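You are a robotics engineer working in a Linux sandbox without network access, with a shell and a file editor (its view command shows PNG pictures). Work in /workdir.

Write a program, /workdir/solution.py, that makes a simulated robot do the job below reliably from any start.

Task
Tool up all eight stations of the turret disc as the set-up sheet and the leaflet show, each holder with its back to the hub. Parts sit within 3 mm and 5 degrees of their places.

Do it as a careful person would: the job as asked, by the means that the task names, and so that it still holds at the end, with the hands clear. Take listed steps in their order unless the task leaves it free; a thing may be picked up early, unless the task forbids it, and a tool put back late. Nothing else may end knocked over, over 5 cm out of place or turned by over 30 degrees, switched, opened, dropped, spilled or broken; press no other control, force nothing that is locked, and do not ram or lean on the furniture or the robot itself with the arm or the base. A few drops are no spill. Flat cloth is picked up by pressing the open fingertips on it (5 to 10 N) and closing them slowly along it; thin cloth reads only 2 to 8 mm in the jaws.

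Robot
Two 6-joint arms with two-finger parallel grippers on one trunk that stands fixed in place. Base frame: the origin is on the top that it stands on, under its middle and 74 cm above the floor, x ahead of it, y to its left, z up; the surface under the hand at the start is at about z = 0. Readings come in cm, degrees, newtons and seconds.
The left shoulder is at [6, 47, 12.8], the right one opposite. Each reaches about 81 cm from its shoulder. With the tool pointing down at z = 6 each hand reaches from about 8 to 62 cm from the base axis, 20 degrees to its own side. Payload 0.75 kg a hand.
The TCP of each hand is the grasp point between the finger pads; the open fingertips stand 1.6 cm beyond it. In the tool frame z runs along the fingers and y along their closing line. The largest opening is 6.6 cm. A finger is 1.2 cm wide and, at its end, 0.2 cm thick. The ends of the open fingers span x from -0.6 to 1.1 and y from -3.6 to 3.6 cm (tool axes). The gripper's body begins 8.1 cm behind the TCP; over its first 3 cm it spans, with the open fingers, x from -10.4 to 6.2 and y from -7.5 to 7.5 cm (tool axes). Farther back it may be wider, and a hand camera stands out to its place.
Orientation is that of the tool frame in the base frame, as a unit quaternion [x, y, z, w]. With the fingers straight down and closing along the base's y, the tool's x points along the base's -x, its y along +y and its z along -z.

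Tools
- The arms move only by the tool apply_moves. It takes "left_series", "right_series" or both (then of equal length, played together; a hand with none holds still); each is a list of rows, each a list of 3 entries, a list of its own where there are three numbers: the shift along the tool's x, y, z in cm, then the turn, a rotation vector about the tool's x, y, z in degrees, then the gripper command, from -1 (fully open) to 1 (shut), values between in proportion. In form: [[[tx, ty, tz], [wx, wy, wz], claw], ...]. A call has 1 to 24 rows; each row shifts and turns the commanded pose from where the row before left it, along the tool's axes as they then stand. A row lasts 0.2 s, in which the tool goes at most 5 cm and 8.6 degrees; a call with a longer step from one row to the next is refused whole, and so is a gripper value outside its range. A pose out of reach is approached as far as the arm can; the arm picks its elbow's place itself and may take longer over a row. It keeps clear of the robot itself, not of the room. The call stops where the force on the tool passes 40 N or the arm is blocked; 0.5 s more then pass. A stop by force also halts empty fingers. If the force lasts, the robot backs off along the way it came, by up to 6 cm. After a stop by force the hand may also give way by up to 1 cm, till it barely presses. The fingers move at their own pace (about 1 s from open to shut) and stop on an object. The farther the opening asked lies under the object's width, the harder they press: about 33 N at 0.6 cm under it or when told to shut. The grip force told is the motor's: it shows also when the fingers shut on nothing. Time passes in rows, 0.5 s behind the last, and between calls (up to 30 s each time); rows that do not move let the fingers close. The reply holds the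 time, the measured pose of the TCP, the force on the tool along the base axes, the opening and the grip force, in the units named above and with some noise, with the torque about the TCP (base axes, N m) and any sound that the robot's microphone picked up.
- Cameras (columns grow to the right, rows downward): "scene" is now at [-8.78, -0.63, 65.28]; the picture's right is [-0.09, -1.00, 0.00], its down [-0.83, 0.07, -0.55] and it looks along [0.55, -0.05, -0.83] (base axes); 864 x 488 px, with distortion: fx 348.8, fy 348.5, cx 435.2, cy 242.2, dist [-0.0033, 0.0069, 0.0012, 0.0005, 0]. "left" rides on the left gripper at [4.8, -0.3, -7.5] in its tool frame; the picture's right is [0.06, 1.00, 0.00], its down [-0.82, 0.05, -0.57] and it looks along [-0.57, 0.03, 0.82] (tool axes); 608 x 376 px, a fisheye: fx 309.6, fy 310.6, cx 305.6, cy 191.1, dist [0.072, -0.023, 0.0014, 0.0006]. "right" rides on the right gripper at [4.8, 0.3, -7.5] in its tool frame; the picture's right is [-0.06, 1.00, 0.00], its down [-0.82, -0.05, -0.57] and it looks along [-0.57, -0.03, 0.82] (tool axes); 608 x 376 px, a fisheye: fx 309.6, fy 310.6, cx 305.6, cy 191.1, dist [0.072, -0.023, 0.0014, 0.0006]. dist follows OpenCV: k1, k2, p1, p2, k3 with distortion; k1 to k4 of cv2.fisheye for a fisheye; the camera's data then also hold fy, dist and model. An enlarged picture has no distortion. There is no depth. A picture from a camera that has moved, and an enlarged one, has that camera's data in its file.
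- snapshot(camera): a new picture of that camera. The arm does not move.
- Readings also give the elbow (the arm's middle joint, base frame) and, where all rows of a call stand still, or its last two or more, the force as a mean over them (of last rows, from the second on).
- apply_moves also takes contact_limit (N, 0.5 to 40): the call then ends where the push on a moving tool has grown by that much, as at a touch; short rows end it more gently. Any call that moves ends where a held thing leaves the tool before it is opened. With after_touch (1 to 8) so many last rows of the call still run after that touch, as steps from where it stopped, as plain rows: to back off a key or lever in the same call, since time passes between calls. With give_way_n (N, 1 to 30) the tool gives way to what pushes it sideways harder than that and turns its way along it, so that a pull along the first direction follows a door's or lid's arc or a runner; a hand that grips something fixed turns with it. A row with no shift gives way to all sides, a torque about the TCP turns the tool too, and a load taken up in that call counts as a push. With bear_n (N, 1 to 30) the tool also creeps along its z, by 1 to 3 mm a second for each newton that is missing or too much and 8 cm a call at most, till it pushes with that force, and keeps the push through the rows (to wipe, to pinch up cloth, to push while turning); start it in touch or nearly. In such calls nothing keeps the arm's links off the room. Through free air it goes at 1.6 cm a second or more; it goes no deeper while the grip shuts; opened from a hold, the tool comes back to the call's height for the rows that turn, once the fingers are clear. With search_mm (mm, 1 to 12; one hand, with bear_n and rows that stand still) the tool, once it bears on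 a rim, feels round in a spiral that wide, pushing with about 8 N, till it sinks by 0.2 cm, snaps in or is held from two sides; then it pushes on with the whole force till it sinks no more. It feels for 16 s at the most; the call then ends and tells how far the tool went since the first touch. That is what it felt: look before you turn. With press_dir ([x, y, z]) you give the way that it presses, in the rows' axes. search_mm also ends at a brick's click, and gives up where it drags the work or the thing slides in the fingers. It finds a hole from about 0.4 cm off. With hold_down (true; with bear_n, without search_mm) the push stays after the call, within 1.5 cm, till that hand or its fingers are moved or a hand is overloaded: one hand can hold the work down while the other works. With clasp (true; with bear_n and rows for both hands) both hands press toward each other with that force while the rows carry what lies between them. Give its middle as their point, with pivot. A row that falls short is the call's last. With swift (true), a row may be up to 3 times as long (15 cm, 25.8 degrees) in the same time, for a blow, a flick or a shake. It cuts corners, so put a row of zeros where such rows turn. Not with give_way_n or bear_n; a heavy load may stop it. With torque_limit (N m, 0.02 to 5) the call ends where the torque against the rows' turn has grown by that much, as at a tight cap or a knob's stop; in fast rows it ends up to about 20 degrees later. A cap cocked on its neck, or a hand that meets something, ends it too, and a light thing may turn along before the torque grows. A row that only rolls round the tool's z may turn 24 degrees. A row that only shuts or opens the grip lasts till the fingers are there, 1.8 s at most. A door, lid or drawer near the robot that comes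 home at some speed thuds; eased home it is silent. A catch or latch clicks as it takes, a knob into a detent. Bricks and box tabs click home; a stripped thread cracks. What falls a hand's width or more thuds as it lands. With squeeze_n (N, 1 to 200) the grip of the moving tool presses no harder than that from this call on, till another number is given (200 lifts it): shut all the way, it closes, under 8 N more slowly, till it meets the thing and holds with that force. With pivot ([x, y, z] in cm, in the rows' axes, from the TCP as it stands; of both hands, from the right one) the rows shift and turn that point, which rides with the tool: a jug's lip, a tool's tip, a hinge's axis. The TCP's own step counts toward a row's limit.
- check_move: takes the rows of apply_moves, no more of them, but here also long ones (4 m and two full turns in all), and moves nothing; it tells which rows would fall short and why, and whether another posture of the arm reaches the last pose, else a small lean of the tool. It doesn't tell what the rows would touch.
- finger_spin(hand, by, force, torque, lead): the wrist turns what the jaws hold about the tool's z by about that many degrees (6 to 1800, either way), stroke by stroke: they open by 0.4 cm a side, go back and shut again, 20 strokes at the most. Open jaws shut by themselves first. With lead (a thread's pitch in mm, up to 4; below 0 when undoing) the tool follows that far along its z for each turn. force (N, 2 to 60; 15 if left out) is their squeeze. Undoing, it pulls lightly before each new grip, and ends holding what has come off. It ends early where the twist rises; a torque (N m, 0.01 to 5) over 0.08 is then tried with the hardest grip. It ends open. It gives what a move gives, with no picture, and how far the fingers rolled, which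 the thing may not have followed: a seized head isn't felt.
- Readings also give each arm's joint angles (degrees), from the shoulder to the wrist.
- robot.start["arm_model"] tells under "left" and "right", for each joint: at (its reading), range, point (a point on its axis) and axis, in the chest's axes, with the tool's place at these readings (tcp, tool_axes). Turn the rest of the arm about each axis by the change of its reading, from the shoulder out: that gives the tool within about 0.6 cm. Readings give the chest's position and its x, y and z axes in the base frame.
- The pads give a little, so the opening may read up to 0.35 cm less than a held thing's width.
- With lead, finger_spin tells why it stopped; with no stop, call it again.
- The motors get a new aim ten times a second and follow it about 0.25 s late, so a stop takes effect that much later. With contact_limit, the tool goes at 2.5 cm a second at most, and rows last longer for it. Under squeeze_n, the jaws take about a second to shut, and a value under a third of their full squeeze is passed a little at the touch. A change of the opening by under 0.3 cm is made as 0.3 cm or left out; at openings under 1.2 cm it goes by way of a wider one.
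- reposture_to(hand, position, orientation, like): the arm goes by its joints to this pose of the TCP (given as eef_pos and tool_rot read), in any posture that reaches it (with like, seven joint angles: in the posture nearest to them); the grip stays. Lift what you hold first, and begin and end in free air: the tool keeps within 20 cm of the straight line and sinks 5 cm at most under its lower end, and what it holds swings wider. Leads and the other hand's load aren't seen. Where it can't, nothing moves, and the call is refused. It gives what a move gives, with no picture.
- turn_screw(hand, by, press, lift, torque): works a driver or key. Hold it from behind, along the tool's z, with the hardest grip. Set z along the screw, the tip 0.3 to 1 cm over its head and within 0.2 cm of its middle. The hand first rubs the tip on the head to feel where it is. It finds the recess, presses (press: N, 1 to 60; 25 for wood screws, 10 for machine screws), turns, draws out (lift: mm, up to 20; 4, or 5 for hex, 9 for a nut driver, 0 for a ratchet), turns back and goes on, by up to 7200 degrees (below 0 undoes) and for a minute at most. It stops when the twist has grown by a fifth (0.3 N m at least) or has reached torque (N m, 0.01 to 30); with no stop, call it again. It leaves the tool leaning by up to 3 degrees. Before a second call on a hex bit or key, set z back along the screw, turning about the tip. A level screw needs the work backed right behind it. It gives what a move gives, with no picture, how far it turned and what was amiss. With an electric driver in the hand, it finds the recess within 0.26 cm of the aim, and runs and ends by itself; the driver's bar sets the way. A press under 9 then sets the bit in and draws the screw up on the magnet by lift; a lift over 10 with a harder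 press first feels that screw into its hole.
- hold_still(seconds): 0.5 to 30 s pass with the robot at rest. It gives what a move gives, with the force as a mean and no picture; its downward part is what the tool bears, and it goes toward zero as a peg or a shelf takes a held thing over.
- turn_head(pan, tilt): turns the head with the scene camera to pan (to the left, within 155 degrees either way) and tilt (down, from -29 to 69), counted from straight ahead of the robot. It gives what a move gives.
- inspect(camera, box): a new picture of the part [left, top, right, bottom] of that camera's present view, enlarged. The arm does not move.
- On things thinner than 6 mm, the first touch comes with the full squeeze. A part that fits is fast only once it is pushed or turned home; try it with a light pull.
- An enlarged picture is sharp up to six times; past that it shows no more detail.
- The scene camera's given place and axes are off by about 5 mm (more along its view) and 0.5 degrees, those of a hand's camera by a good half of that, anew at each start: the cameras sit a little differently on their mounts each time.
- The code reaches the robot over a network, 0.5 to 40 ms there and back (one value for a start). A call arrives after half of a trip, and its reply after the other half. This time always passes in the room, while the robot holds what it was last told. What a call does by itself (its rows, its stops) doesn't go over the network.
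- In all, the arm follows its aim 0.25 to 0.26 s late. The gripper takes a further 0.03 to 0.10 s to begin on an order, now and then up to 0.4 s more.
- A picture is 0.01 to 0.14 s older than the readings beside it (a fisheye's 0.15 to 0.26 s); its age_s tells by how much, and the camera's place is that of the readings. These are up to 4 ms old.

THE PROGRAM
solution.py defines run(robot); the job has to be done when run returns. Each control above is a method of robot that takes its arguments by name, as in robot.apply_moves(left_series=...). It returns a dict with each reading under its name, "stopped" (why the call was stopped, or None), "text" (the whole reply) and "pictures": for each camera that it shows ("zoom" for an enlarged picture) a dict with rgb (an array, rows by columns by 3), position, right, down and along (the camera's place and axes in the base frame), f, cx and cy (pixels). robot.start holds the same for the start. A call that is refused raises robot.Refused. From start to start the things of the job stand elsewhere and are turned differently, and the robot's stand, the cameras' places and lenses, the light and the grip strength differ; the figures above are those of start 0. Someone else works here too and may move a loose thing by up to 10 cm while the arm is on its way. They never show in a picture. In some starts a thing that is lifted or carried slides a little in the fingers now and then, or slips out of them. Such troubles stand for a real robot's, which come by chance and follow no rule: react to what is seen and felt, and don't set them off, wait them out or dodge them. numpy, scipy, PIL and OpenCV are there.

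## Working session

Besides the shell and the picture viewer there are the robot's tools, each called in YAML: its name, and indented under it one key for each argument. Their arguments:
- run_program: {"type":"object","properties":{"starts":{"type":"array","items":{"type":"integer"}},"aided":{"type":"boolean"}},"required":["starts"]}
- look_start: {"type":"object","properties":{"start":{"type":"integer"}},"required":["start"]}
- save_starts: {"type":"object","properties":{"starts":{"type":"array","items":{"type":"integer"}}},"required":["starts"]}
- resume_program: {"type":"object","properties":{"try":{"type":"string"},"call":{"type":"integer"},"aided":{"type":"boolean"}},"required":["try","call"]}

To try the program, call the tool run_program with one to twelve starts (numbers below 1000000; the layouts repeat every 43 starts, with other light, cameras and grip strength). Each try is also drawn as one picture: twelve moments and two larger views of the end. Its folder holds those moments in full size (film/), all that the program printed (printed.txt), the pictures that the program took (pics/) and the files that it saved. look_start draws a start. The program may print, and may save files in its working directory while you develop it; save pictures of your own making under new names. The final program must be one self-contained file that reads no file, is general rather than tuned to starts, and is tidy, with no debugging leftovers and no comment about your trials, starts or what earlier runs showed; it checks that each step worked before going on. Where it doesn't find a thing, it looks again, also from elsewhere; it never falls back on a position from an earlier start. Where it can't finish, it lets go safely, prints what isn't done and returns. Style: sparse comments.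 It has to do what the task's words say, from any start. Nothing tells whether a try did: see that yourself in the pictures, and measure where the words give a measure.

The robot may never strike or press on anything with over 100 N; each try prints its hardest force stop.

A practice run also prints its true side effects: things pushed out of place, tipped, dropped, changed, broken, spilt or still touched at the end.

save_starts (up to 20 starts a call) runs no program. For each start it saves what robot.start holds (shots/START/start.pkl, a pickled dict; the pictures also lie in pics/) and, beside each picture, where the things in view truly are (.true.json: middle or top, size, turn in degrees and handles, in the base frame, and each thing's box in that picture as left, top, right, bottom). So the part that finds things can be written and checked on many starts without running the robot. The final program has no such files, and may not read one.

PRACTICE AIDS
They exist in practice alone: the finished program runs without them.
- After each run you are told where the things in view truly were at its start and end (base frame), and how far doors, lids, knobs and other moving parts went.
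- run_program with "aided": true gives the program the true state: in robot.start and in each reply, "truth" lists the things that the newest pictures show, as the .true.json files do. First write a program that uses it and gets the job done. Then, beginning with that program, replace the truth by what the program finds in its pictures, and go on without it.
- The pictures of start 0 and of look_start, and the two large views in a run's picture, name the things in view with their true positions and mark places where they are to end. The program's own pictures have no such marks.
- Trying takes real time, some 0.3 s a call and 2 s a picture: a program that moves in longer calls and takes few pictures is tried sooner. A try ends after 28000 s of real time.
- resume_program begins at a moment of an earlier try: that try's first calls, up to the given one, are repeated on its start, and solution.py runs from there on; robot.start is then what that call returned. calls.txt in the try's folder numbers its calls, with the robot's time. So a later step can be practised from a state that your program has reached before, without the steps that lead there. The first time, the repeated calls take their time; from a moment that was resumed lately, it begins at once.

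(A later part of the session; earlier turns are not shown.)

```bash
cd /workdir && cat src/e_cell.py
```

```text
# ---------------------------------------------------------------- the cell: moving about and finding the fixtures

LOOK_ABOVE_CENTRE = rad(22)
ROOM = 2.0  # kept on the way between places
FIXTURES = ("disc", "holder rack", "tool rack")
# A fixture's pose as seen from an arm's camera, with the root of that measurement's weight.
Sighting = collections.namedtuple("Sighting", "arm q name seen root")


class Cell:
    def __init__(self, robot):
        self.robot, self.rng = robot, np.random.default_rng(0)
        self.arms = [Arm(robot, "left"), Arm(robot, "right")]
        self.fixed = {"post": Thing(HEAD_POST, pose())}
        self.fixed.update({arm.name: Thing(ARM_BASE, flat(*arm.shoulder[:2], 0)) for arm in self.arms})
        self.unknown = [Thing(block(12, 56, -62, 62, 0, 14), pose()), Thing(block(-2, 12, -35, 35, 0, 9), pose())]
        self.unknown += [Thing(STAND, flat(55, y, 0)) for y in (-42, 0, 42)]
        self.walls = [Thing(WALL, flat(0, y, 0)) for y in (-81, 81)]
        self.parts = [Part(kind) for kind, numbers in STEPS for _ in numbers]
        self.stacks = {number: [] for number in range(1, 9)}
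        self.sightings = []

    def other(self, arm):
        return self.arms[arm is self.arms[0]]

    def scene(self, but=()):
        """All that is known to stand on the table."""
        return list(self.fixed.values()) + [p for p in self.parts if p not in but and p.T is not None and not p.arm]

    def seat(self, number):
        stack = self.stacks[number]
        return stack[-1].T @ stack[-1].kind.mouth if stack else self.fixed["disc"].T @ station(number)

    def table_area(self):
        return self.fixed["disc"].T[:3, 3] - 6 * X, (32, 60)

    def on_table(self, P):
        return (np.abs(P - self.fixed["disc"].T[:3, 3])[:, :2] < [38, 62]).all(1)

    def top_at(self, place):
        for name, top in (("disc", DISC_TOP), ("holder rack", RACK_TOP), ("tool rack", RACK_TOP)):
            thing = self.fixed.get(name)
            if thing and thing.distance([[*place[:2], 3.2]])[0] < 0:
                return top
        return 0.0

    def holes(self, kind):
        """Where such a part's frame lies in each of the racks' holes that take it."""
        holders, tools = self.fixed["holder rack"].T, self.fixed["tool rack"].T
        if kind.is_drill:
            return [move(tools, [x, y, 0.4 + kind.depth]) for x, y, radius in DRILL_HOLES
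                    if 0 < radius - kind.shank < 0.3]
        return [move(T, [x, y, RACK_TOP]) for T, holes in ((holders, HOLDER_HOLES), (tools, TOOL_HOLES))
                for x, y, radius in holes if 0.1 < radius - kind.shank < 0.3]

    def obstacles(self, arm, but=(), alone=False):
        """What the arm has to keep clear of; alone: as if the other arm were away."""
        things, other = self.scene(but) + self.unknown + self.walls, self.other(arm)
        if not alone:
            things += other.bodies()
            if other.load and other.load not in but:
                things.append(Thing(other.load.shape, other.tool() @ inv(other.grip)))
        return things

    # ------------------------------------------------------------ moving

    def route(self, arm, goal, load, room, widening):
        """Postures that lead to the goal, or None. Away from both ends the room kept widens at that rate."""
        start, things, gap = arm.q, self.obstacles(arm), arm.gap
        ends = np.array([start, goal])
        end_room, end_place = arm.clearance(ends, things, gap, load), arm.tool(ends)[:, :3, 3]

        def free(a, b):
            T = arm.tool(np.linspace(a, b, 5))
            sweep = norm(np.diff(move(T, [[0, 0, 4], [-10, 0, -12], [0, 7, -9]]), axis=0), axis=2).max(1).sum()
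            q = np.linspace(a, b, int(sweep / 1.5) + 2)
            for some in (q[2::5], q):
                if len(some):
                    away = norm(arm.tool(some)[:, None, :3, 3] - end_place, axis=2)
                    needed = (np.minimum(0.8 * end_room, end_room - 0.1) + widening * away).min(1).clip(None, room)
                    if (arm.clearance(some, things, gap, load) < needed).any():
                        return False
            return True

        def ways_out(q):
            yield q
            T = arm.tool(q)
            inward = unit((arm.shoulder - T[:3, 3]) * [1, 1, 0])
            for step in (3 * Z, 7 * Z, -6 * T[:3, 2], 7 * Z + 5 * inward, 13 * Z, 12 * Z + 10 * inward,
                         8 * Z - 8 * inward, 20 * Z + 8 * inward):
                via = arm.solve(shift(step) @ T)
                if not np.isnan(via[0]) and np.abs(via - q).max() < 1.2 and free(q, via):
                    yield via

        def length(path):
            return (np.abs(np.diff(path, axis=0)) * [3, 3, 2, 1, 1, 0.7]).max(1).sum()

        if free(start, goal):
            return [goal]
        outs, ins = list(ways_out(start)), list(ways_out(goal))
        for a, b in sorted(itertools.product(outs, ins), key=lambda via: length([start, *via, goal]))[1:30]:
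            if free(a, b):
                return [a, b, goal]
        trees = [[start, q] for q in outs], [[goal, q] for q in ins]
        for side in (0, 1) * 120:
            branch = trees[side][self.rng.integers(len(trees[side]))]
            step = self.rng.normal(size=6) * [0.4, 0.3, 0.3, 0.5, 0.4, 0.8] - [0, 0.3, 0, 0, 0, 0]
            via = (branch[-1] + self.rng.uniform(0.2, 1) * step).clip(*arm.limits.T)
            if free(branch[-1], via):
                trees[side].append(branch + [via])
                rest = min(trees[1 - side], key=lambda path: length([via, *path[::-1]]))
                if free(via, rest[-1]):
                    return (branch + [via] + rest[::-1])[::1 - 2 * side][1:]
        return None

    def travel(self, arm, goal, creep=True):
        """Goes to that posture, if there is a way. creep: a narrow one will do too, taken slowly."""
        load = arm.load and (arm.load.shape, arm.grip)
        for room, widening, speed in [(ROOM, 0.2, 3.0 if load else 4.0)] + creep * [(1.3, 0.03, 1.5)]:
            path = self.route(arm, goal, load, room, widening)
            if path is not None and arm.allowed(path):
                dbg.when(speed < 2 or len(path) > 3, "   narrow way", arm.name, len(path), speed)
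                arm.follow(path, speed)
                return True
        dbg("   no way", arm.name, path is None, deg(arm.q).round(), deg(goal).round())
        return False

    def park(self, arm):
        postures = [rad([waist * arm.side, -38, 105, 0, 75, 0]) for waist in (10, -10, 30)]
        return any(np.abs(q - arm.q).max() < 0.1 for q in postures) or any(self.travel(arm, q) for q in postures)

    def back_off(self, arm):
        """Takes the hand out of a tight place: upward with a load, or else along its fingers."""
        load, T = arm.load and (arm.load.shape, arm.grip), arm.tool()
        if arm.clearance(arm.q[None], self.obstacles(arm), arm.gap, load)[0] < 1:
            arm.line(shift(LIFT * Z if load else -APPROACH * T[:3, 2]) @ T, free=False)

    def ready_to_look(self, arm):
        self.park(self.other(arm))
        arm.jaws(1.0)

    def viewpoints(self, arm, targets, distance, tilt=(0, 40), heading=(-180, 180), count=600):
        """Random postures that look at the targets, with the directions in which they look."""
        targets = np.atleast_2d(targets)[self.rng.integers(len(np.atleast_2d(targets)), size=count)]
        draw = [rad(self.rng.uniform(*limits, count)) for limits in (heading, tilt, (-180, 180))]
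        R = rz(draw[0]) @ ry(np.pi - draw[1]) @ rz(draw[2])
        eye = targets - R[:, :, 2] * self.rng.uniform(*distance, (count, 1))
        q = arm.solve(pose(R @ rx(-LOOK_ABOVE_CENTRE), eye) @ inv(arm.mount))
        ok = ~np.isnan(q[:, 0])
        return q[ok], eye[ok], targets[ok]

    def go_and_look(self, arm, options, cost, radius, but=()):
        """Goes to the cheapest viewpoint that is free and has the target in sight."""
        q, eyes, targets = options
        cost = cost + 0.25 * (np.abs(q - arm.q) * [2, 2, 1.5, 1, 1, 1]).max(1)
        things, load = self.obstacles(arm), arm.load and (arm.load.shape, arm.grip)
        tries = 0
        for i in np.argsort(cost)[:120]:
            if arm.clearance(q[i:i + 1], things, arm.gap, load)[0] < ROOM + 0.3:
                continue
            if any(t.shape.hides(move(inv(t.T), eyes[i]), move(inv(t.T), targets[i:i + 1]))[0]
                   for t in self.scene(but) + self.other(arm).bodies()):
                continue
            if self.travel(arm, q[i], creep=tries > 3):
                return self.look(arm, targets[i], radius)
            tries += 1
            if tries == 6:
                break
        raise Trouble(f"the {arm.name} arm finds no place to look from")

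    def look_closely(self, arm, part, earlier):
        """A view that slants down on the part from another side than the earlier ones."""
        options = self.viewpoints(arm, part.centre, (15, 23), (25, 55), count=1200)
        sides = unit(np.array([view.T[:3, 3] for view in earlier]).reshape(-1, 3) - part.centre)
        alike = (unit(options[1] - part.centre) @ sides.T).max(1, initial=0.7)
        return self.go_and_look(arm, options, 5 * alike + self.rng.uniform(0, 0.3, len(alike)), 9, [part])

    def look(self, arm, target, radius):
        view = arm.look(target, radius)
        view.others = self.other(arm).bodies()
        return view

    # ------------------------------------------------------------ calibrating on the disc and the racks

    def sight(self, view, name, span=0.0, turns=(0,), heights=(0,)):
        """Looks for a fixture near where it is expected, and notes where the camera sees it."""
        thing = self.fixed[name]
        things = [part for part in self.scene() if isinstance(part, Part)]
        starts = [thing.T]
        if span:
            poses = [shift(z * Z) @ thing.T @ pose(rz(rad(a))) for a in turns for z in heights]
            starts = [T for _, T in search([view], thing.shape, poses, grid(span, span, 0.5), things)[:4]]
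        spread = [2, 2, 2, 0.15, 0.15, 0.15] if span else [0.4, 0.4, 0.4, 0.02, 0.02, 0.02]
        reaches = (20, 14, 9, 5, 3, 3) if span else (9, 6, 4, 3)
        fit = max((Fit([view], thing.shape, T, spread, things, view.T, reaches) for T in starts), key=lambda f: f.score)
        dbg("  sight", name, round(fit.score, 2), fit.count, untwist(inv(thing.T) @ fit.T).round(3))
        if fit.score < 0.3 or fit.count < 70:
            return None
        doubt = 4 * np.linalg.inv(fit.information + np.eye(6)) + np.diag(np.square([0.07] * 3 + [0.002] * 3))
        root = np.linalg.cholesky(np.linalg.inv(doubt)).T
        self.sightings.append(Sighting(view.arm, view.q, name, inv(view.T) @ fit.T, root))
        return fit.T

    def calibrate(self):
        """Fits both arms' errors and the fixtures' places to all sightings."""
        names = sorted({s.name for s in self.sightings})
        rows = [[(s.q, names.index(s.name), s.seen, s.root) for s in self.sightings if s.arm is arm]
                for arm in self.arms]
        groups = [[np.array(column) for column in zip(*own)] for own in rows]

        def places(x):
            x = x[42:].reshape(-1, 3)
            return pose(rz(x[:, 2]), x * [1, 1, 0])

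        def misses(x):
            out = [x[:42] / np.tile(Arm.ERROR_SPREAD, 2)]
            for arm, error, group in zip(self.arms, (x[:21], x[21:42]), groups):
                if group:
                    q, which, seen, root = group
                    d = untwist(inv(arm.camera(q, error)) @ places(x)[which] @ inv(seen))
                    r = (root @ d[..., None])[..., 0]
                    out.append((r / (1 + (r * r).sum(1, keepdims=True) / 20) ** 0.25).ravel())
            return np.concatenate(out)

        x = np.concatenate([arm.error for arm in self.arms]
                           + [[*self.fixed[n].T[:2, 3], yaw_of(self.fixed[n].T)] for n in names])
        x = least_squares(misses, x, method="lm", max_nfev=700).x
        self.arms[0].error, self.arms[1].error = x[:21], x[21:42]
        for name, T in zip(names, places(x)):
            self.fixed[name].T = T
        dbg("  cal rms", np.sqrt(np.mean(misses(x)[42:] ** 2)).round(2), x[42:].round(2))

    def face_station_one(self, view):
        """Turns the disc's frame so that its -x lies where the red triangle points."""
        disc = self.fixed["disc"]
        P = grid(1.8, 1.8, 0.1) + HUB_TOP * Z
        sides = np.roll(TRIANGLE, 1, 0) - TRIANGLE
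        inside = (np.cross(sides[:, None], P - TRIANGLE[:, None])[..., 2] > 0).all(0)
        match = []
        for k in range(8):
            c = view.sample(view.log, move(disc.T @ pose(rz(k * np.pi / 4)), P)) / 4000
            match.append(np.corrcoef(c[:, 0] - c[:, 2], inside)[0, 1])
        dbg("  triangle", np.round(match, 2))
        if not max(match) > 0.8:
            return False
        spin = pose(rz(np.argmax(match) * np.pi / 4))
        disc.T = disc.T @ spin
        self.sightings = [s._replace(seen=s.seen @ spin) if s.name == "disc" else s for s in self.sightings]
        return True

    def study_disc(self, arm):
        """Looks at the disc from postures as unlike as can be, which brings out the arm's errors."""
        seen = []
        for _ in range(12):
            first = "disc" not in self.fixed
            target = np.array([34.0, 0, 9]) if first else move(self.fixed["disc"].T, 9 * Z)
            options = self.viewpoints(arm, target, (30, 38) if not seen else (23, 33), (0, 30 if not seen else 45))
            if seen:
                cost = -np.min([norm((options[0] - q) * [2, 2, 1.5, 1.3, 1.3, 0.7], axis=1) for q in seen], 0)
            else:
                cost = 2 * norm(unit(options[1] - target)[:, :2], axis=1)
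            view = self.go_and_look(arm, options, cost, 30 if not seen else 18)
            if first:
                self.fixed["disc"] = Thing(DISC, shift(target * [1, 1, 0]))
            if seen:
                T = self.sight(view, "disc", 6 if len(seen) < 3 else 3, range(-10, 11, 5), (-1.2, 0, 1.2))
            else:
                T = self.sight(view, "disc", 18 if first else 9, range(-20, 21, 5), (-3, -1.5, 0, 1.5, 3))
            if T is None:
                if first:
                    del self.fixed["disc"]
                continue
            if first:
                self.fixed["disc"].T = flat(*T[:2, 3], yaw_of(T))
            seen.append(view.q)
            self.calibrate()
            view.place()
            if len(seen) >= 5 and (arm is self.arms[1] or self.face_station_one(view)):
                return
        raise Trouble("the disc was not found")

    def find_rack(self, arm, name, shape, beside):
        guess = flat(*(self.fixed["disc"].T[:2, 3] + beside), 0)
        for attempt in range(4):
            target = move(guess, 9 * Z)
            options = self.viewpoints(arm, target, (24, 32), (0, 30))
            view = self.go_and_look(arm, options, self.rng.uniform(0, 0.3, len(options[0])), 20 + 3 * attempt)
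            self.fixed[name] = Thing(shape, guess)
            T = self.sight(view, name, 6 + 4 * attempt, range(-10 - 10 * attempt, 11 + 10 * attempt, 5))
            if T is not None:
                self.fixed[name].T = flat(*T[:2, 3], yaw_of(T))
                self.calibrate()
                return view
            del self.fixed[name]
        raise Trouble(f"the {name} was not found")

    def find_stand(self, arm, views):
        """Finds the leaflet's or the sheet's stand behind the rack, by the border of its paper."""
        x, y = self.fixed["disc"].T[:2, 3] + [28, 32 * arm.side]
        poses = [flat(x, y + dy, rad(yaw)) for yaw in range(-20, 21, 2) for dy in range(-16, 17, 8)]
        offsets, things, border = grid(9, 4, 0.5), self.scene(), STAND.marks[::2, :3]
        outward = 1.5 * unit(np.cross(STAND.marks[::2, 3:6], [-26.5, 0, 9.65]))
        outward *= np.sign(((border - border.mean(0)) * outward).sum(1))[:, None]

        def rate(T):
            """The merit, the contrast and the pose of the best offset. Print has edges too, but no table beside it."""
            edges, steps, times = 0, np.zeros((len(offsets), len(border))), np.zeros(len(border))
            for view in views:
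                evidence, count = view.scan(STAND, T, offsets, things)
                seen = view.visible(move(T, border), things)
                for way in (1, -1):
                    beside = move(T, border + way * outward)[seen] + offsets[:, None]
                    steps[:, seen] += way * (view.sample(view.hues, beside) == TABLE)
                edges, times = edges + evidence - 0.15 * count, times + seen
            contrast = (steps / times.clip(1)).sum(1)
            merit = edges + 8 * contrast
            return merit.max(), contrast[merit.argmax()], shift(offsets[merit.argmax()]) @ T

        for attempt in range(3):
            for heading in ((-35, -10), (10, 35)):
                options = self.viewpoints(arm, [50, 30 * arm.side, 15], (36, 46), (45, 70), heading, 1500)
                views.append(self.go_and_look(arm, options, self.rng.uniform(0, 0.2, len(options[0])), 44))
            _, contrast, T = max(map(rate, poses), key=lambda rated: rated[0])
            fit = Fit(views, STAND, T, [1, 1, 0.1, 0.005, 0.005, 0.05], things, reaches=(8, 5, 3))
            dbg("  stand", round(fit.score, 2), fit.count, round(contrast), fit.T[:2, 3], dbg.true("leaflet", "set-up sheet"))
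            if fit.score > 0.22 and contrast > 20 - 6 * attempt:
                self.fixed[arm.name + " stand"] = Thing(STAND, flat(*fit.T[:2, 3], yaw_of(fit.T)))
                return
        raise Trouble("a stand behind the racks was not found")

    def find_stand_anew(self, arm):
        """A falling part can shove a stand."""
        old = self.fixed.pop(arm.name + " stand")
        self.unknown = [old]
        try:
            with contextlib.suppress(Trouble):
                self.ready_to_look(arm)
                self.find_stand(arm, [])
        finally:
            self.unknown = []
            self.fixed.setdefault(arm.name + " stand", old)

    def learn_table_tone(self, arm, views):
        P = self.table_spots() * [1, 1, 0] + 0.1 * Z
        arm.table_tone = np.median(np.vstack([view.sample(view.tones(), P[view.visible(P, self.scene())])
                                              for view in views]), 0)

    def table_spots(self):
        """Points a little above the table and the fixtures, where a part may lie."""
        P = grid(27, 60, 3) + [29, 0, 2]
        for name, top in (("disc", HUB_TOP), ("holder rack", RACK_TOP), ("tool rack", RACK_TOP)):
            if name in self.fixed:
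                P[self.fixed[name].distance(P * [1, 1, 0] + 3.2 * Z) < 0, 2] = top + 2
        for thing in self.fixed.values():
            P = P[thing.distance(P) > 0.8]
        return P

    def survey(self, arm, spots, views, most=9):
        """Adds views until each of the spots has been seen well twice."""
        def well(eyes):
            rays = spots - eyes[:, None]
            return (norm(rays, axis=2) < 44) & (unit(rays)[..., 2] < -0.55)

        def seen_in(view):
            return well(view.T[None, :3, 3])[0] & view.visible(spots, self.scene())

        times = sum((seen_in(view) * 1 for view in views), np.zeros(len(spots)))
        for _ in range(most):
            want = np.choose(times.clip(0, 2).astype(int), [3, 1, 0])
            if not want.any():
                break
            _, eyes, targets = options = self.viewpoints(arm, spots[want > 0], (27, 36), (0, 42), count=1200)
            ahead = (unit(spots - eyes[:, None]) * unit(targets - eyes)[:, None]).sum(2) > np.cos(rad(27))
            gain = (ahead & well(eyes)) @ want
            if not len(gain) or gain.max() < 5:
                break
            try:
                view = self.go_and_look(arm, options, -2 * gain / gain.max(), 22)
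            except Trouble:
                break
            views.append(view)
            times += seen_in(view)
            dbg("  survey", arm.name, gain.max(), np.bincount(times.clip(0, 2).astype(int)))
            for name in FIXTURES:
                if name in self.fixed and view.visible(move(self.fixed[name].T, [[0, 0, 8]]))[0]:
                    self.sight(view, name, 1.5)

    def set_up(self):
        """Calibrates both arms, finds the fixtures and returns views of the whole table."""
        for arm in self.arms:
            arm.sync()
            arm.jaws(1.0)
        self.park(self.arms[1])
        views = {}
        for arm, rack in zip(self.arms, (("holder rack", HOLDER_RACK, (-2, 29)), ("tool rack", TOOL_RACK, (-3, -31)))):
            self.study_disc(arm)
            self.walls = [Thing(WALL, flat(0, self.fixed["disc"].T[1, 3] + y, 0)) for y in (-91, 91)]
            views[arm], spots = [self.find_rack(arm, *rack)], self.table_spots()
            self.survey(arm, spots[spots[:, 1] * arm.side >= 0], views[arm])
            self.park(arm)
        self.calibrate()
        for arm, own in views.items():
            for view in own:
                view.place()
            self.learn_table_tone(arm, own)
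            self.find_stand(arm, list(own))
            self.park(arm)
        self.unknown = []
        return sum(views.values(), [])
```

```bash
cd /workdir && cat src/f_finder.py src/g_planner.py
```

```text
# ---------------------------------------------------------------- finding the parts

SURE = 7.0  # the least worth of a match that is believed
Match = collections.namedtuple("Match", "worth kind T")


class Finder:
    """Finds parts in a set of views, by their colours and their edges."""

    def __init__(self, cell, views, but=()):
        self.cell, self.views, self.things = cell, views, cell.scene(but)
        self.racks = [cell.fixed["holder rack"], cell.fixed["tool rack"]]

    def votes(self, view, P, hue):
        """1 where the view shows that hue, -1 where it shows bare table or rack, 0 where it can't tell."""
        votes = np.zeros(len(P))
        seen = view.visible(P, self.things)
        hues, eye = view.sample(view.hues, P[seen]), view.T[:3, 3]
        behind = eye + (P[seen] - eye) * (eye[2] - 0.1) / np.maximum(eye[2] - P[seen, 2:], 0.1)
        alike = [t for t in self.things
                 if t not in self.racks and hue == (t.kind.hue if isinstance(t, Part) else STEEL)]
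        plain = view.visible(behind, alike) & self.cell.on_table(behind) if len(behind) else True
        votes[seen] = 1.0 * ((hues == hue) & plain) - (hues <= BLUE)
        return votes

    def blobs(self, hue, centre, spans, most):
        """The places where the views agree on something of that hue."""
        P = grid(*spans, 0.7) + centre * [1, 1, 0]
        shape = [len(np.unique(P[:, axis])) for axis in (0, 1)]
        levels = []
        for z in (0.7, 1.7, 3.3, 5, 8.3):
            votes = np.array([self.votes(view, P + z * Z, hue) for view in self.views])
            total = (votes > 0).sum(0) ** 0.5 - (votes < 0).sum(0)
            levels.append(cv2.blur(total.clip(0).reshape(shape), (3, 3)).ravel())
        strength, found = np.max(levels, 0) + 0.2 * np.sum(levels, 0), []
        while len(found) < most and strength.max() > 0.6:
            found.append(P[strength.argmax()])
            strength[norm(P - found[-1], axis=1) < 3.2] = 0
        return found

    def possible(self, kind, T):
        """Whether the part stays out of the table, the fixtures and the seated parts, but for its shank."""
        P = kind.shape.skin
        P = move(T, P[P[:, 2] > 0.8] if T[2, 2] > 0.9 else P)
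        return (P[:, 2].min() > -0.8 and all(t.distance(P).min() > -0.9 for t in self.cell.fixed.values())
                and all(part.distance([P.mean(0)])[0] > 0 for part in self.cell.parts if part.station))

    def judge(self, kind, place):
        """The best views of the place, the things near it, and a function that fits and rates a part there."""
        P = grid(2, 2, 1) + place
        clear = np.array([view.visible(P, self.things).mean() / norm(view.T[:3, 3] - place) for view in self.views])
        views = [self.views[i] for i in np.argsort(-clear)[:3] if clear[i] > 0.3 * clear.max()]
        near = [t for t in self.things if t.distance([place], 30)[0] < 25]
        patches = []
        for view in views:
            eye = view.T[:3, 3]
            ray = unit(place - eye)
            across = unit(np.cross(ray, view.T[:3, 1]))
            P = place + grid(6, 6, 0.3) @ [across, np.cross(ray, across), ray]
            votes = self.votes(view, P, kind.hue)
            votes = np.maximum(2 * votes, 0.5 * votes) if kind.is_drill else votes  # drills are thin, and they mirror
            patches.append((eye, eye + 2 * (P[votes != 0] - eye), votes[votes != 0] * 0.09))

        def rate(T, spread):
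            fit = Fit(views, kind.shape, T, spread, near, reaches=(7, 5, 3))
            back = inv(fit.T)
            area = sum(votes @ kind.shape.hides(move(back, eye), move(back, P)) for eye, P, votes in patches)
            worth = (0.5 * area + fit.worth) / max(1, len(views)) ** 0.5
            return Match(worth if self.possible(kind, fit.T) else 0, kind, fit.T)

        return views, near, rate

    def lying(self, place, rests):
        tops = {self.cell.top_at(place + step) for step in grid(2, 2, 2)}
        return [shift(place * [1, 1, 0] + z * Z) @ T for z in tops for T in rests]

    def match(self, kind, place):
        """The likeliest pose of such a part near the place."""
        views, near, rate = self.judge(kind, place * [1, 1, 0] + (self.cell.top_at(place) + 3) * Z)
        if not views:
            return Match(0, kind, None)
        starts = search(views, kind.shape, self.lying(place, kind.rests), grid(2.4, 2.4, 0.3), near)[:10]
        holes = [hole for hole in self.cell.holes(kind) if norm((hole - place)[:2]) < 4]
        poses = [pose(rz(rad(yaw)), hole) for hole in holes for yaw in range(0, 360, 360 if kind.is_round else 10)]
        starts += search(views, kind.shape, poses, grid(0.3, 0.3, 0.3), near)[:4]
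        level = best_match(rate(T, [0.4, 0.4, 0.15, 0.03, 0.03, 0.15]) for _, T in starts)
        about = shift(move(level.T, kind.balance))
        poses = [about @ twist([0, 0, z, *rad(tilt) * rz(rad(way))[:, 0]]) @ inv(about) @ level.T
                 for z in (-0.4, 0.3, 1) for tilt in (8, 20) for way in range(0, 360, 45)]
        starts = [T for _, T in search(views, kind.shape, poses, grid(1.2, 1.2, 0.3), near)[:3]] + [level.T]
        leaning = best_match(rate(T, [0.4] * 3 + [0.15] * 3) for T in starts)
        leaning = best_match([leaning] + [rate(leaning.T @ alike, [0.4] * 3 + [0.15] * 3)
                                          for alike in kind.lookalikes[1:]])
        best = leaning if 0.9 * leaning.worth > level.worth else level
        dbg("    match", kind.name, place[:2], len(views), round(best.worth, 1), dbg.describe(kind, best.T))
        return best

    def match_anyhow(self, kind, place):
        """Like match, but the part may be propped up at any angle."""
        plain = self.match(kind, place)
        views, near, rate = self.judge(kind, place)
        attitudes = Rotation.from_quat(self.cell.rng.normal(size=(1200 if kind.is_round else 4000, 4))).as_matrix()
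        poses = self.lying(place, [kind.set_down(R) for R in attitudes])
        starts = search(views, kind.shape, poses, grid(2.4, 2.4, 0.3), near)[:20]
        propped = best_match(rate(T, [0.4] * 3 + [0.15] * 3) for _, T in starts)
        propped = best_match(rate(propped.T @ alike, [0.4] * 3 + [0.15] * 3) for alike in kind.lookalikes)
        dbg("    anyhow", kind.name, round(propped.worth, 1), dbg.describe(kind, propped.T))
        return propped if 0.9 * propped.worth > plain.worth else plain

    def rated(self, kind, T):
        place = move(T, kind.shape.mid)
        place[2] = max(place[2], self.cell.top_at(place) + 1)
        return self.judge(kind, place)[2](T, [0.2, 0.2, 0.1, 0.02, 0.02, 0.03])

    def accept(self, matches, wanted, least):
        """Takes matches for the wanted kinds, the best first; what one explains can't bear out another."""
        found = []
        while matches and best_match(matches).worth > least:
            best = best_match(matches)
            found.append(best)
            wanted.remove(best.kind)
            self.things.append(Part(best.kind, best.T))
            matches = [match for match in matches if match.worth > least and match.kind in wanted
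                       and self.things[-1].distance(move(match.T, [match.kind.balance]))[0] > 0.3
                       and clearance(match.kind.shape, match.T[None], best.kind.shape, best.T)[0] > -0.4]
            matches = [self.rated(match.kind, match.T) if norm((match.T - best.T)[:3, 3]) < 11 else match
                       for match in matches]
        return found

    def parts(self, kinds, centre, spans):
        """Up to one match for each entry of kinds."""
        wanted, matches = list(kinds), []
        racked = [self.rated(kind, shift(hole)) for kind in kinds if kind.is_drill
                  for hole in self.cell.holes(kind) if (np.abs(hole - centre)[:2] < spans).all()]
        found = self.accept(racked, wanted, 2.5)
        for hue in (STEEL, RED, BRASS):
            alike = [kind for kind in wanted if kind.hue == hue]
            for place in self.blobs(hue, centre, spans, 2 * len(alike) + 10) if alike else []:
                matches += [self.match(kind, place) for kind in dict.fromkeys(alike)]
        return found + self.accept(matches, wanted, SURE)


def best_match(matches):
    return max(matches, key=lambda match: match.worth)


# ---------------------------------------------------------------- choosing grasps

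HOVER = 1.5  # of a shank's end over its hole
TIGHT = 0.12  # the least room for a hand at a part
PASSING_COST, PARKING_COST, NO_PLAN = 3.0, 4.0, 100.0
SKEWS = [pose(rx(rad(a)) @ rz(rad(b))) for a in (0, -14, 14) for b in (0, -18, 18)]

# A part at T in the arm's grip, which is that one of its kind's grasps. The hand comes with that opening, and
# turned from the grip by the skew: the closing jaws then square the part up.
Hold = collections.namedtuple("Hold", "cost arm number grip width T opening skew", defaults=(None, None, SKEWS[0]))
Meeting = collections.namedtuple("Meeting", "q hold")
# From the first hold the part goes to the meeting, if there is one, or else into one of the goal's places.
Plan = collections.namedtuple("Plan", "cost first meeting goal")


def strain(arm, q, weight):
    """The cost of postures: near a limit, a stretched elbow, a straight wrist, a hard-worked shoulder; inf for NaN."""
    spare = np.minimum(q - arm.limits[:, 0], arm.limits[:, 1] - q).min(-1)
    effort = (gravity(q) + gravity(q, 0, 0, 1.45 * weight, HAND))[..., 1]
    cost = (((rad(55) - q[..., 2]).clip(0) / rad(25)) ** 2 + ((rad(32) - q[..., 4]).clip(0) / rad(20)) ** 2
            + ((rad(5) - spare).clip(0) / rad(4)) ** 2 + 0.6 * (effort - 11.5).clip(0) ** 2
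            + 8 * (effort - 13).clip(0) ** 2)
    for failed in arm.failed:
        cost = cost + 4 * (np.abs(q - failed).max(-1) < rad(6))
    return np.where((spare > rad(0.7)) & (effort < 14), cost, np.inf)


def access(arm, kind, poses, grasps, things, way_out, spares, tight=TIGHT):
    """The cost of each grasp on a part at each of the poses, from free air and back; and the opening to use."""
    tools = poses[:, None] @ grasps.grips
    lean = np.arccos(-tools[..., 2, 2].clip(-1, 1))
    costs, openings = np.full(lean.shape, np.inf), np.zeros(lean.shape)
    i, j = np.nonzero((lean < rad(80)) & np.isfinite(grasps.costs))
    tools, widths, weight = tools[i, j], grasps.widths[j], kind.weight
    q, back, out = (arm.solve(T) for T in (tools, tools @ kind.backed(grasps.grips)[j], shift(way_out) @ tools))
    sight = np.arccos(unit(tools[:, :3, :3] @ arm.mount[:3, 3])[:, 2])
    cost = (grasps.costs[j] + strain(arm, q, weight) + 0.3 * (strain(arm, back, 0) + strain(arm, out, weight))
            + 0.5 * (lean[i, j] / rad(45)) ** 2 + 0.3 * (sight / rad(60)) ** 2)
    smooth = np.isfinite(cost) & (np.maximum(np.abs(back - q), np.abs(out - q)).max(-1) < 0.6)
    for width, spare in itertools.product(set(widths), spares):
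        k = np.nonzero(smooth & (widths == width) & (costs[i, j] > cost + 0.6))[0]
        room = np.full(len(k), FAR)
        for goal, share, gap in ((q, 0, width + spare), (back, 0.4, width + spare), (back, 1, width + spare),
                                 (out, 0.4, width), (out, 1, width)):
            if len(k):
                room = np.minimum(room, arm.clearance(q[k] + share * (goal - q)[k], things, gap))
                k, room = k[room > tight], room[room > tight]
        total = cost[k] + 2.5 * (0.9 - room).clip(0) + 15 * (0.25 - room).clip(0) + 0.7 * (spares[0] - spare)
        better = total < costs[i[k], j[k]]
        k = k[better]
        costs[i[k], j[k]], openings[i[k], j[k]] = total[better], width + spare
    return costs, openings


@functools.lru_cache(None)
def skewed_grasps(kind):
    """The grasps with the hand turned by each skew but the first; inf where the open fingers would meet the part."""
    grips, widths, costs = kind.grasps
    found = []
    for skew in SKEWS[1:]:
        room = np.zeros(len(grips))
        for width in set(widths):
            alike = widths == width
            room[alike] = clearance(gripper_shape(width + WIDE), grips[alike] @ skew, kind.shape, pose())
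        found.append(Grasps(grips @ skew, widths, np.where(room > 0.2, costs + 2.5, np.inf)))
    return found


def blindness(arm, kind, grips):
    """The cost of grips from which the hand's camera sees a round part end-on, or the hole under a part not at all."""
    seen = inv(grips @ arm.mount)
    ray = unit(move(seen, -(kind.depth + HOVER) * Z))
    end_on = rad(26) - np.arccos(np.abs((ray * seen[:, :3, 2]).sum(1)))
    aside = np.abs(np.arctan2(ray[:, 1], ray[:, 2])) - rad(27)
    cost = (kind.is_round + kind.is_drill) * (end_on.clip(0) / rad(14)) ** 2 + (aside.clip(0) / rad(8)) ** 2
    return cost.clip(0, 6)


class Goal:
    """Places into which a part may be put, and what each grasp costs there. station: None away from the disc."""

    def __init__(self, cell, part, places, station=None):
        self.cell, self.part, self.station = cell, part, station
        self.poses = (np.reshape(places, (-1, 1, 4, 4)) @ part.kind.spins).reshape(-1, 4, 4)
        self.onward = np.zeros(len(self.poses))

    def costs(self):
        return {arm: self.access(arm, self.poses, self.part.kind.grasps) for arm in self.cell.arms}

    def access(self, arm, poses, grasps, tight=TIGHT):
        kind, things = self.part.kind, self.cell.obstacles(arm, [self.part], alone=True)
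        way_out = (kind.depth + HOVER) * Z
        costs, _ = access(arm, kind, shift(0.25 * Z) @ poses, grasps, things, way_out, (NARROW,), tight)
        return costs + blindness(arm, kind, grasps.grips)

    def as_held(self, arm, poses):
        return self.access(arm, poses, Grasps(arm.grip[None], np.array([arm.width]), np.zeros(1)), 0.05)[:, 0]

    def to_go(self):
        return {arm: (costs + self.onward[:, None]).min(0, initial=np.inf) for arm, costs in self.costs.items()}

    def best_for(self, arm):
        """The cost and the pose of the best place for the part as that arm holds it."""
        costs = self.as_held(arm, self.poses) + self.onward
        return (costs.min(), self.poses[costs.argmin()]) if len(costs) else (np.inf, None)

    def leading_to(self, goal):
        """Counts these places as stops on the way to the other goal."""
        to_go, spins = goal.to_go(), len(self.part.kind.spins)
        onward = np.min([(costs + to_go[arm]).min(1) for arm, costs in self.costs.items()], 0)
        self.onward = PARKING_COST + onward.reshape(-1, spins).min(1).repeat(spins)
        return self


class Planner:
    def __init__(self, cell):
        self.cell = cell

    def way_out(self, part):
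        """Straight up, unless something hangs over the part."""
        things = self.cell.scene([part])
        ways = [Z] + [unit(Z + slope * rz(rad(a))[:, 0]) for slope in (0.5, 1.2, 3) for a in range(0, 360, 30)]
        poses = shift(np.array(ways)[:, None] * np.linspace(0, LIFT, 8)[:, None]) @ part.T
        room = np.min([clearance(part.shape, poses.reshape(-1, 4, 4), t.shape, t.T) for t in things], 0).reshape(-1, 8)
        if room[0, 0] < -0.7:
            return LIFT * Z
        margin = (room[:, 1:].min(1) - min(0.25, room[0, 0] - 0.1)).clip(None, 0)
        return LIFT * ways[margin.argmax()]

    def picks(self, part, also=()):
        """The holds that can be had on the part, the cheapest first; skewed ones too, where none is easy."""
        if part.arm:
            return [Hold(0, part.arm, None, part.arm.grip, part.arm.width)]
        kind, poses, way_out = part.kind, part.T @ part.kind.spins, self.way_out(part)

        def holds_with(grasps, skew, spares):
            for arm in self.cell.arms:
                things = self.cell.obstacles(arm, [part], alone=True) + list(also)
                costs, openings = access(arm, kind, poses, grasps, things, way_out, spares)
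                for j, (i, grip, width) in enumerate(zip(costs.argmin(0), kind.grasps.grips, grasps.widths)):
                    if costs[i, j] < np.inf:
                        yield Hold(costs[i, j], arm, j, grip, width, poses[i], openings[i, j], skew)

        holds = list(holds_with(kind.grasps, SKEWS[0], (WIDE, NARROW)))
        if not any(hold.cost < 4.5 for hold in holds):
            for grasps, skew in zip(skewed_grasps(kind), SKEWS[1:]):
                holds += holds_with(grasps, skew, (WIDE,))
        return sorted(holds, key=lambda hold: hold.cost)[:150]

    def hemmed_in(self, part):
        """Whether the holders that are yet to go in before this part would keep the hands from it."""
        disc, kinds = self.cell.fixed["disc"].T, [kind for kind, _ in STEPS]
        coming = [Thing(kind.shape, disc @ station(number)) for kind, numbers in STEPS[:2] for number in numbers
                  if not self.cell.stacks[number] and kinds.index(kind) <= kinds.index(part.kind)]
        if not any(norm(thing.T[:3, 3] - part.centre) < 15 for thing in coming):
            return False
        now, later = (min([hold.cost for hold in self.picks(part, also)], default=NO_PLAN) for also in ([], coming))
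        return later > now + 3

    def parking(self, part):
        """The racks' free holes that take the part."""
        others = [p for p in self.cell.parts if p is not part and p.T is not None and not p.arm]
        yaws = range(0, 360, 360 if part.kind.is_round else 30)
        places = np.array([pose(rz(rad(yaw)), hole) for hole in self.cell.holes(part.kind) for yaw in yaws])
        room = np.min([clearance(part.shape, places, p.shape, p.T) for p in others], 0)
        return Goal(self.cell, part, places[room > 0.8])

    def bare_spot(self, arm):
        """Where the hand, pointing down, can lay its load on the table however that hangs; and a pose over that."""
        reach = norm(move(inv(arm.grip), arm.load.shape.skin), axis=1).max()
        spots = grid(15, 48, 3) + self.cell.table_area()[0] + 1.9 * Z
        room = np.min([t.distance(spots, 20) for t in self.cell.scene()], 0)
        low = pose(rz(rad(np.arange(0, 360, 45)))[:, None] @ ry(np.pi), spots)
        high = shift((max(reach, 2 * arm.load.shape.radius) + 0.5) * Z) @ low
        q = arm.solve(low)
        cost = (strain(arm, q, 7) + strain(arm, arm.solve(high), 7) + (reach + 4 - room).clip(0)
                + q[..., 0] ** 2 + 0.1 * np.abs(q[..., 5] - arm.q[5]))
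        i = np.unravel_index(np.nanargmin(cost), cost.shape)
        return low[i], high[i]

    @staticmethod
    def partners(kind, grip, width, wanted):
        """The wanted grasps that another hand can take beside this one: their numbers, grips and room."""
        found = []
        for other in set(kind.grasps.widths[wanted]):
            numbers = np.nonzero(wanted & (kind.grasps.widths == other))[0]
            grips = (kind.spins[::2, None] @ kind.grasps.grips[numbers]).reshape(-1, 4, 4)
            numbers = np.tile(numbers, len(kind.spins[::2]))
            room = np.where(grips[:, :3, 2] @ grip[:3, 2] < 0.5, FAR, 0)
            for back in (0, 2):
                for coming, going, gap, own_gap in ((back, 0, other + MEDIUM, width), (0, back, other, width + NARROW)):
                    ok = room > 0.35
                    room[ok] = np.minimum(room[ok], clearance(gripper_shape(gap), grips[ok] @ shift(-coming * Z),
                                                              gripper_shape(own_gap), grip @ shift(-going * Z)))
            found += [entry for entry in zip(numbers, grips, room) if entry[2] > 0.35]
        return found

    @functools.lru_cache(None)
    def meeting_places(self, arm):
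        rng, count = self.cell.rng, 12000
        places = rng.uniform([12, -16, 11], [38, 16, 26], (count, 3))
        tools = pose(Rotation.from_quat(rng.normal(size=(count, 4))).as_matrix(), places)
        q = arm.solve(tools)
        over_disc = (15 - norm(places[:, :2] - self.cell.fixed["disc"].T[:2, 3], axis=1)).clip(0, 5)
        cost = strain(arm, q, 7) + 0.06 * (places[:, 2] - 11) + 0.08 * over_disc
        q, cost = q[cost < 2], cost[cost < 2]
        free = arm.clearance(q, self.cell.obstacles(arm, alone=True), 4.0) > ROOM
        return q[free], cost[free]

    def offers(self, kind, hold):
        """Postures in which the hold's arm may offer the part, the part's poses there, and the costs.

        Its weight is not to turn the part in the fingers, there or on the way.
        """
        arm = hold.arm
        q, cost = self.meeting_places(arm)
        start = arm.q if hold.T is None else arm.solve(hold.T @ hold.grip @ hold.skew)
        tools = arm.tool(start + np.linspace(0, 1, 5)[:, None, None] * (q - start))
        torque = kind.weight / 100 * np.abs(np.cross(move(inv(hold.grip), kind.balance), tools[..., 2, :3])[..., 1])
        excess = (torque[-1] - 0.06).clip(0) + (torque.max(0) - torque[0].clip(0.06)).clip(0)
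        return q, tools[-1] @ inv(hold.grip), cost + (30 if kind.is_by_shank(hold.width) else 10) * excess

    def meeting(self, kind, hold, offers, number, grip):
        """The best of the offers for the other arm to take the part with that grip."""
        giver, taker, width = hold.arm, self.cell.other(hold.arm), kind.grasps.widths[number]
        q, parts, cost = offers
        at, back = taker.solve(parts @ grip), taker.solve(parts @ grip @ kind.backed(grip))
        cost = cost + strain(taker, at, 7) + 0.3 * strain(taker, back, 0)
        cost = np.where(np.abs(at - back).max(1) < 0.5, cost, np.inf)
        for i in np.argsort(cost)[:12]:
            if cost[i] > 4:
                break
            away = giver.solve(giver.tool(q[i]) @ kind.backed(hold.grip))
            if not np.abs(away - q[i]).max() < 0.5:
                continue
            rooms = (giver.clearance(np.array([q[i], away]), self.cell.obstacles(giver, alone=True), hold.width,
                                     (kind.shape, hold.grip)),
                     taker.clearance(np.array([at[i], back[i]]),
                                     self.cell.obstacles(taker, alone=True) + giver.bodies(q[i])[1:], width + MEDIUM))
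            if np.min(rooms) > ROOM:
                return Meeting(q[i], Hold(cost[i], taker, number, grip, width, parts[i], width + MEDIUM))
        return None

    def by_passing(self, kind, holds, to_go, best):
        """The best plan, or a cheaper one whose second step passes the part to the other hand."""
        for hold in holds:
            rest = hold.cost + PASSING_COST + to_go[self.cell.other(hold.arm)]
            options = [(rest[number] + 2 * max(0, 1 - room), number, grip) for number, grip, room
                       in self.partners(kind, hold.grip, hold.width, rest < best.cost - 0.6)]
            offers = options and self.offers(kind, hold)
            for cost, number, grip in sorted(options, key=lambda option: option[0])[:8]:
                meeting = self.meeting(kind, hold, offers, number, grip) if cost < best.cost - 0.6 else None
                if meeting and cost + meeting.hold.cost < best.cost:
                    best = Plan(cost + meeting.hold.cost, hold, meeting, None)
        return best

    def by_passing_twice(self, kind, holds, to_go, best):
        before = {}
        for arm, costs in to_go.items():
            least = before[self.cell.other(arm)] = np.full(len(costs), np.inf)
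            for last in np.argsort(costs)[:6]:
                cost = costs[last] + PASSING_COST + 1 + kind.grasps.costs
                grip, width = kind.grasps.grips[last], kind.grasps.widths[last]
                for number, _, room in self.partners(kind, grip, width, cost < least):
                    least[number] = min(least[number], cost[number] + 2 * max(0, 1 - room))
        return self.by_passing(kind, holds[:20], before, best)

    def toward(self, part, holds, goal, best):
        to_go = goal.to_go()
        for hold in holds:
            cost = goal.best_for(hold.arm)[0] if part.arm else hold.cost + to_go[hold.arm][hold.number]
            if cost < best.cost:
                best = Plan(cost, hold, None, goal)
        return self.by_passing(part.kind, holds, to_go, best)

    def plan(self, part, holds, goal):
        """How to get the part from one of the holds to the goal: directly, from hand to hand, or by way of a rack."""
        best = self.toward(part, holds, goal, Plan(NO_PLAN, None, None, None))
        if holds and best.cost > 3 * PASSING_COST:
            best = self.by_passing_twice(part.kind, holds, goal.to_go(), best)
        if holds and best.cost > 3 * PARKING_COST and goal.station:
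            best = self.toward(part, holds, self.parking(part).leading_to(goal), best)
        return best

    def choose(self, parts, seats):
        """The part and the station to deal with first, in the cheapest allotment of the parts to the seats."""
        holds = {part: self.picks(part) for part in parts}
        goals = {number: Goal(self.cell, parts[0], seat, number) for number, seat in seats.items()}
        costs = {(part, number): self.plan(part, holds[part], goals[number]).cost for part in parts for number in seats}
        dbg("  costs", list(seats), [[round(float(costs[p, n]), 1) for n in seats] for p in parts])
        pairs = min((list(zip(parts, numbers)) for numbers in itertools.permutations(seats, len(parts))),
                    key=lambda pairs: sum(map(costs.get, pairs)))
        return min(pairs, key=lambda pair: (not pair[0].arm, costs[pair]))
```

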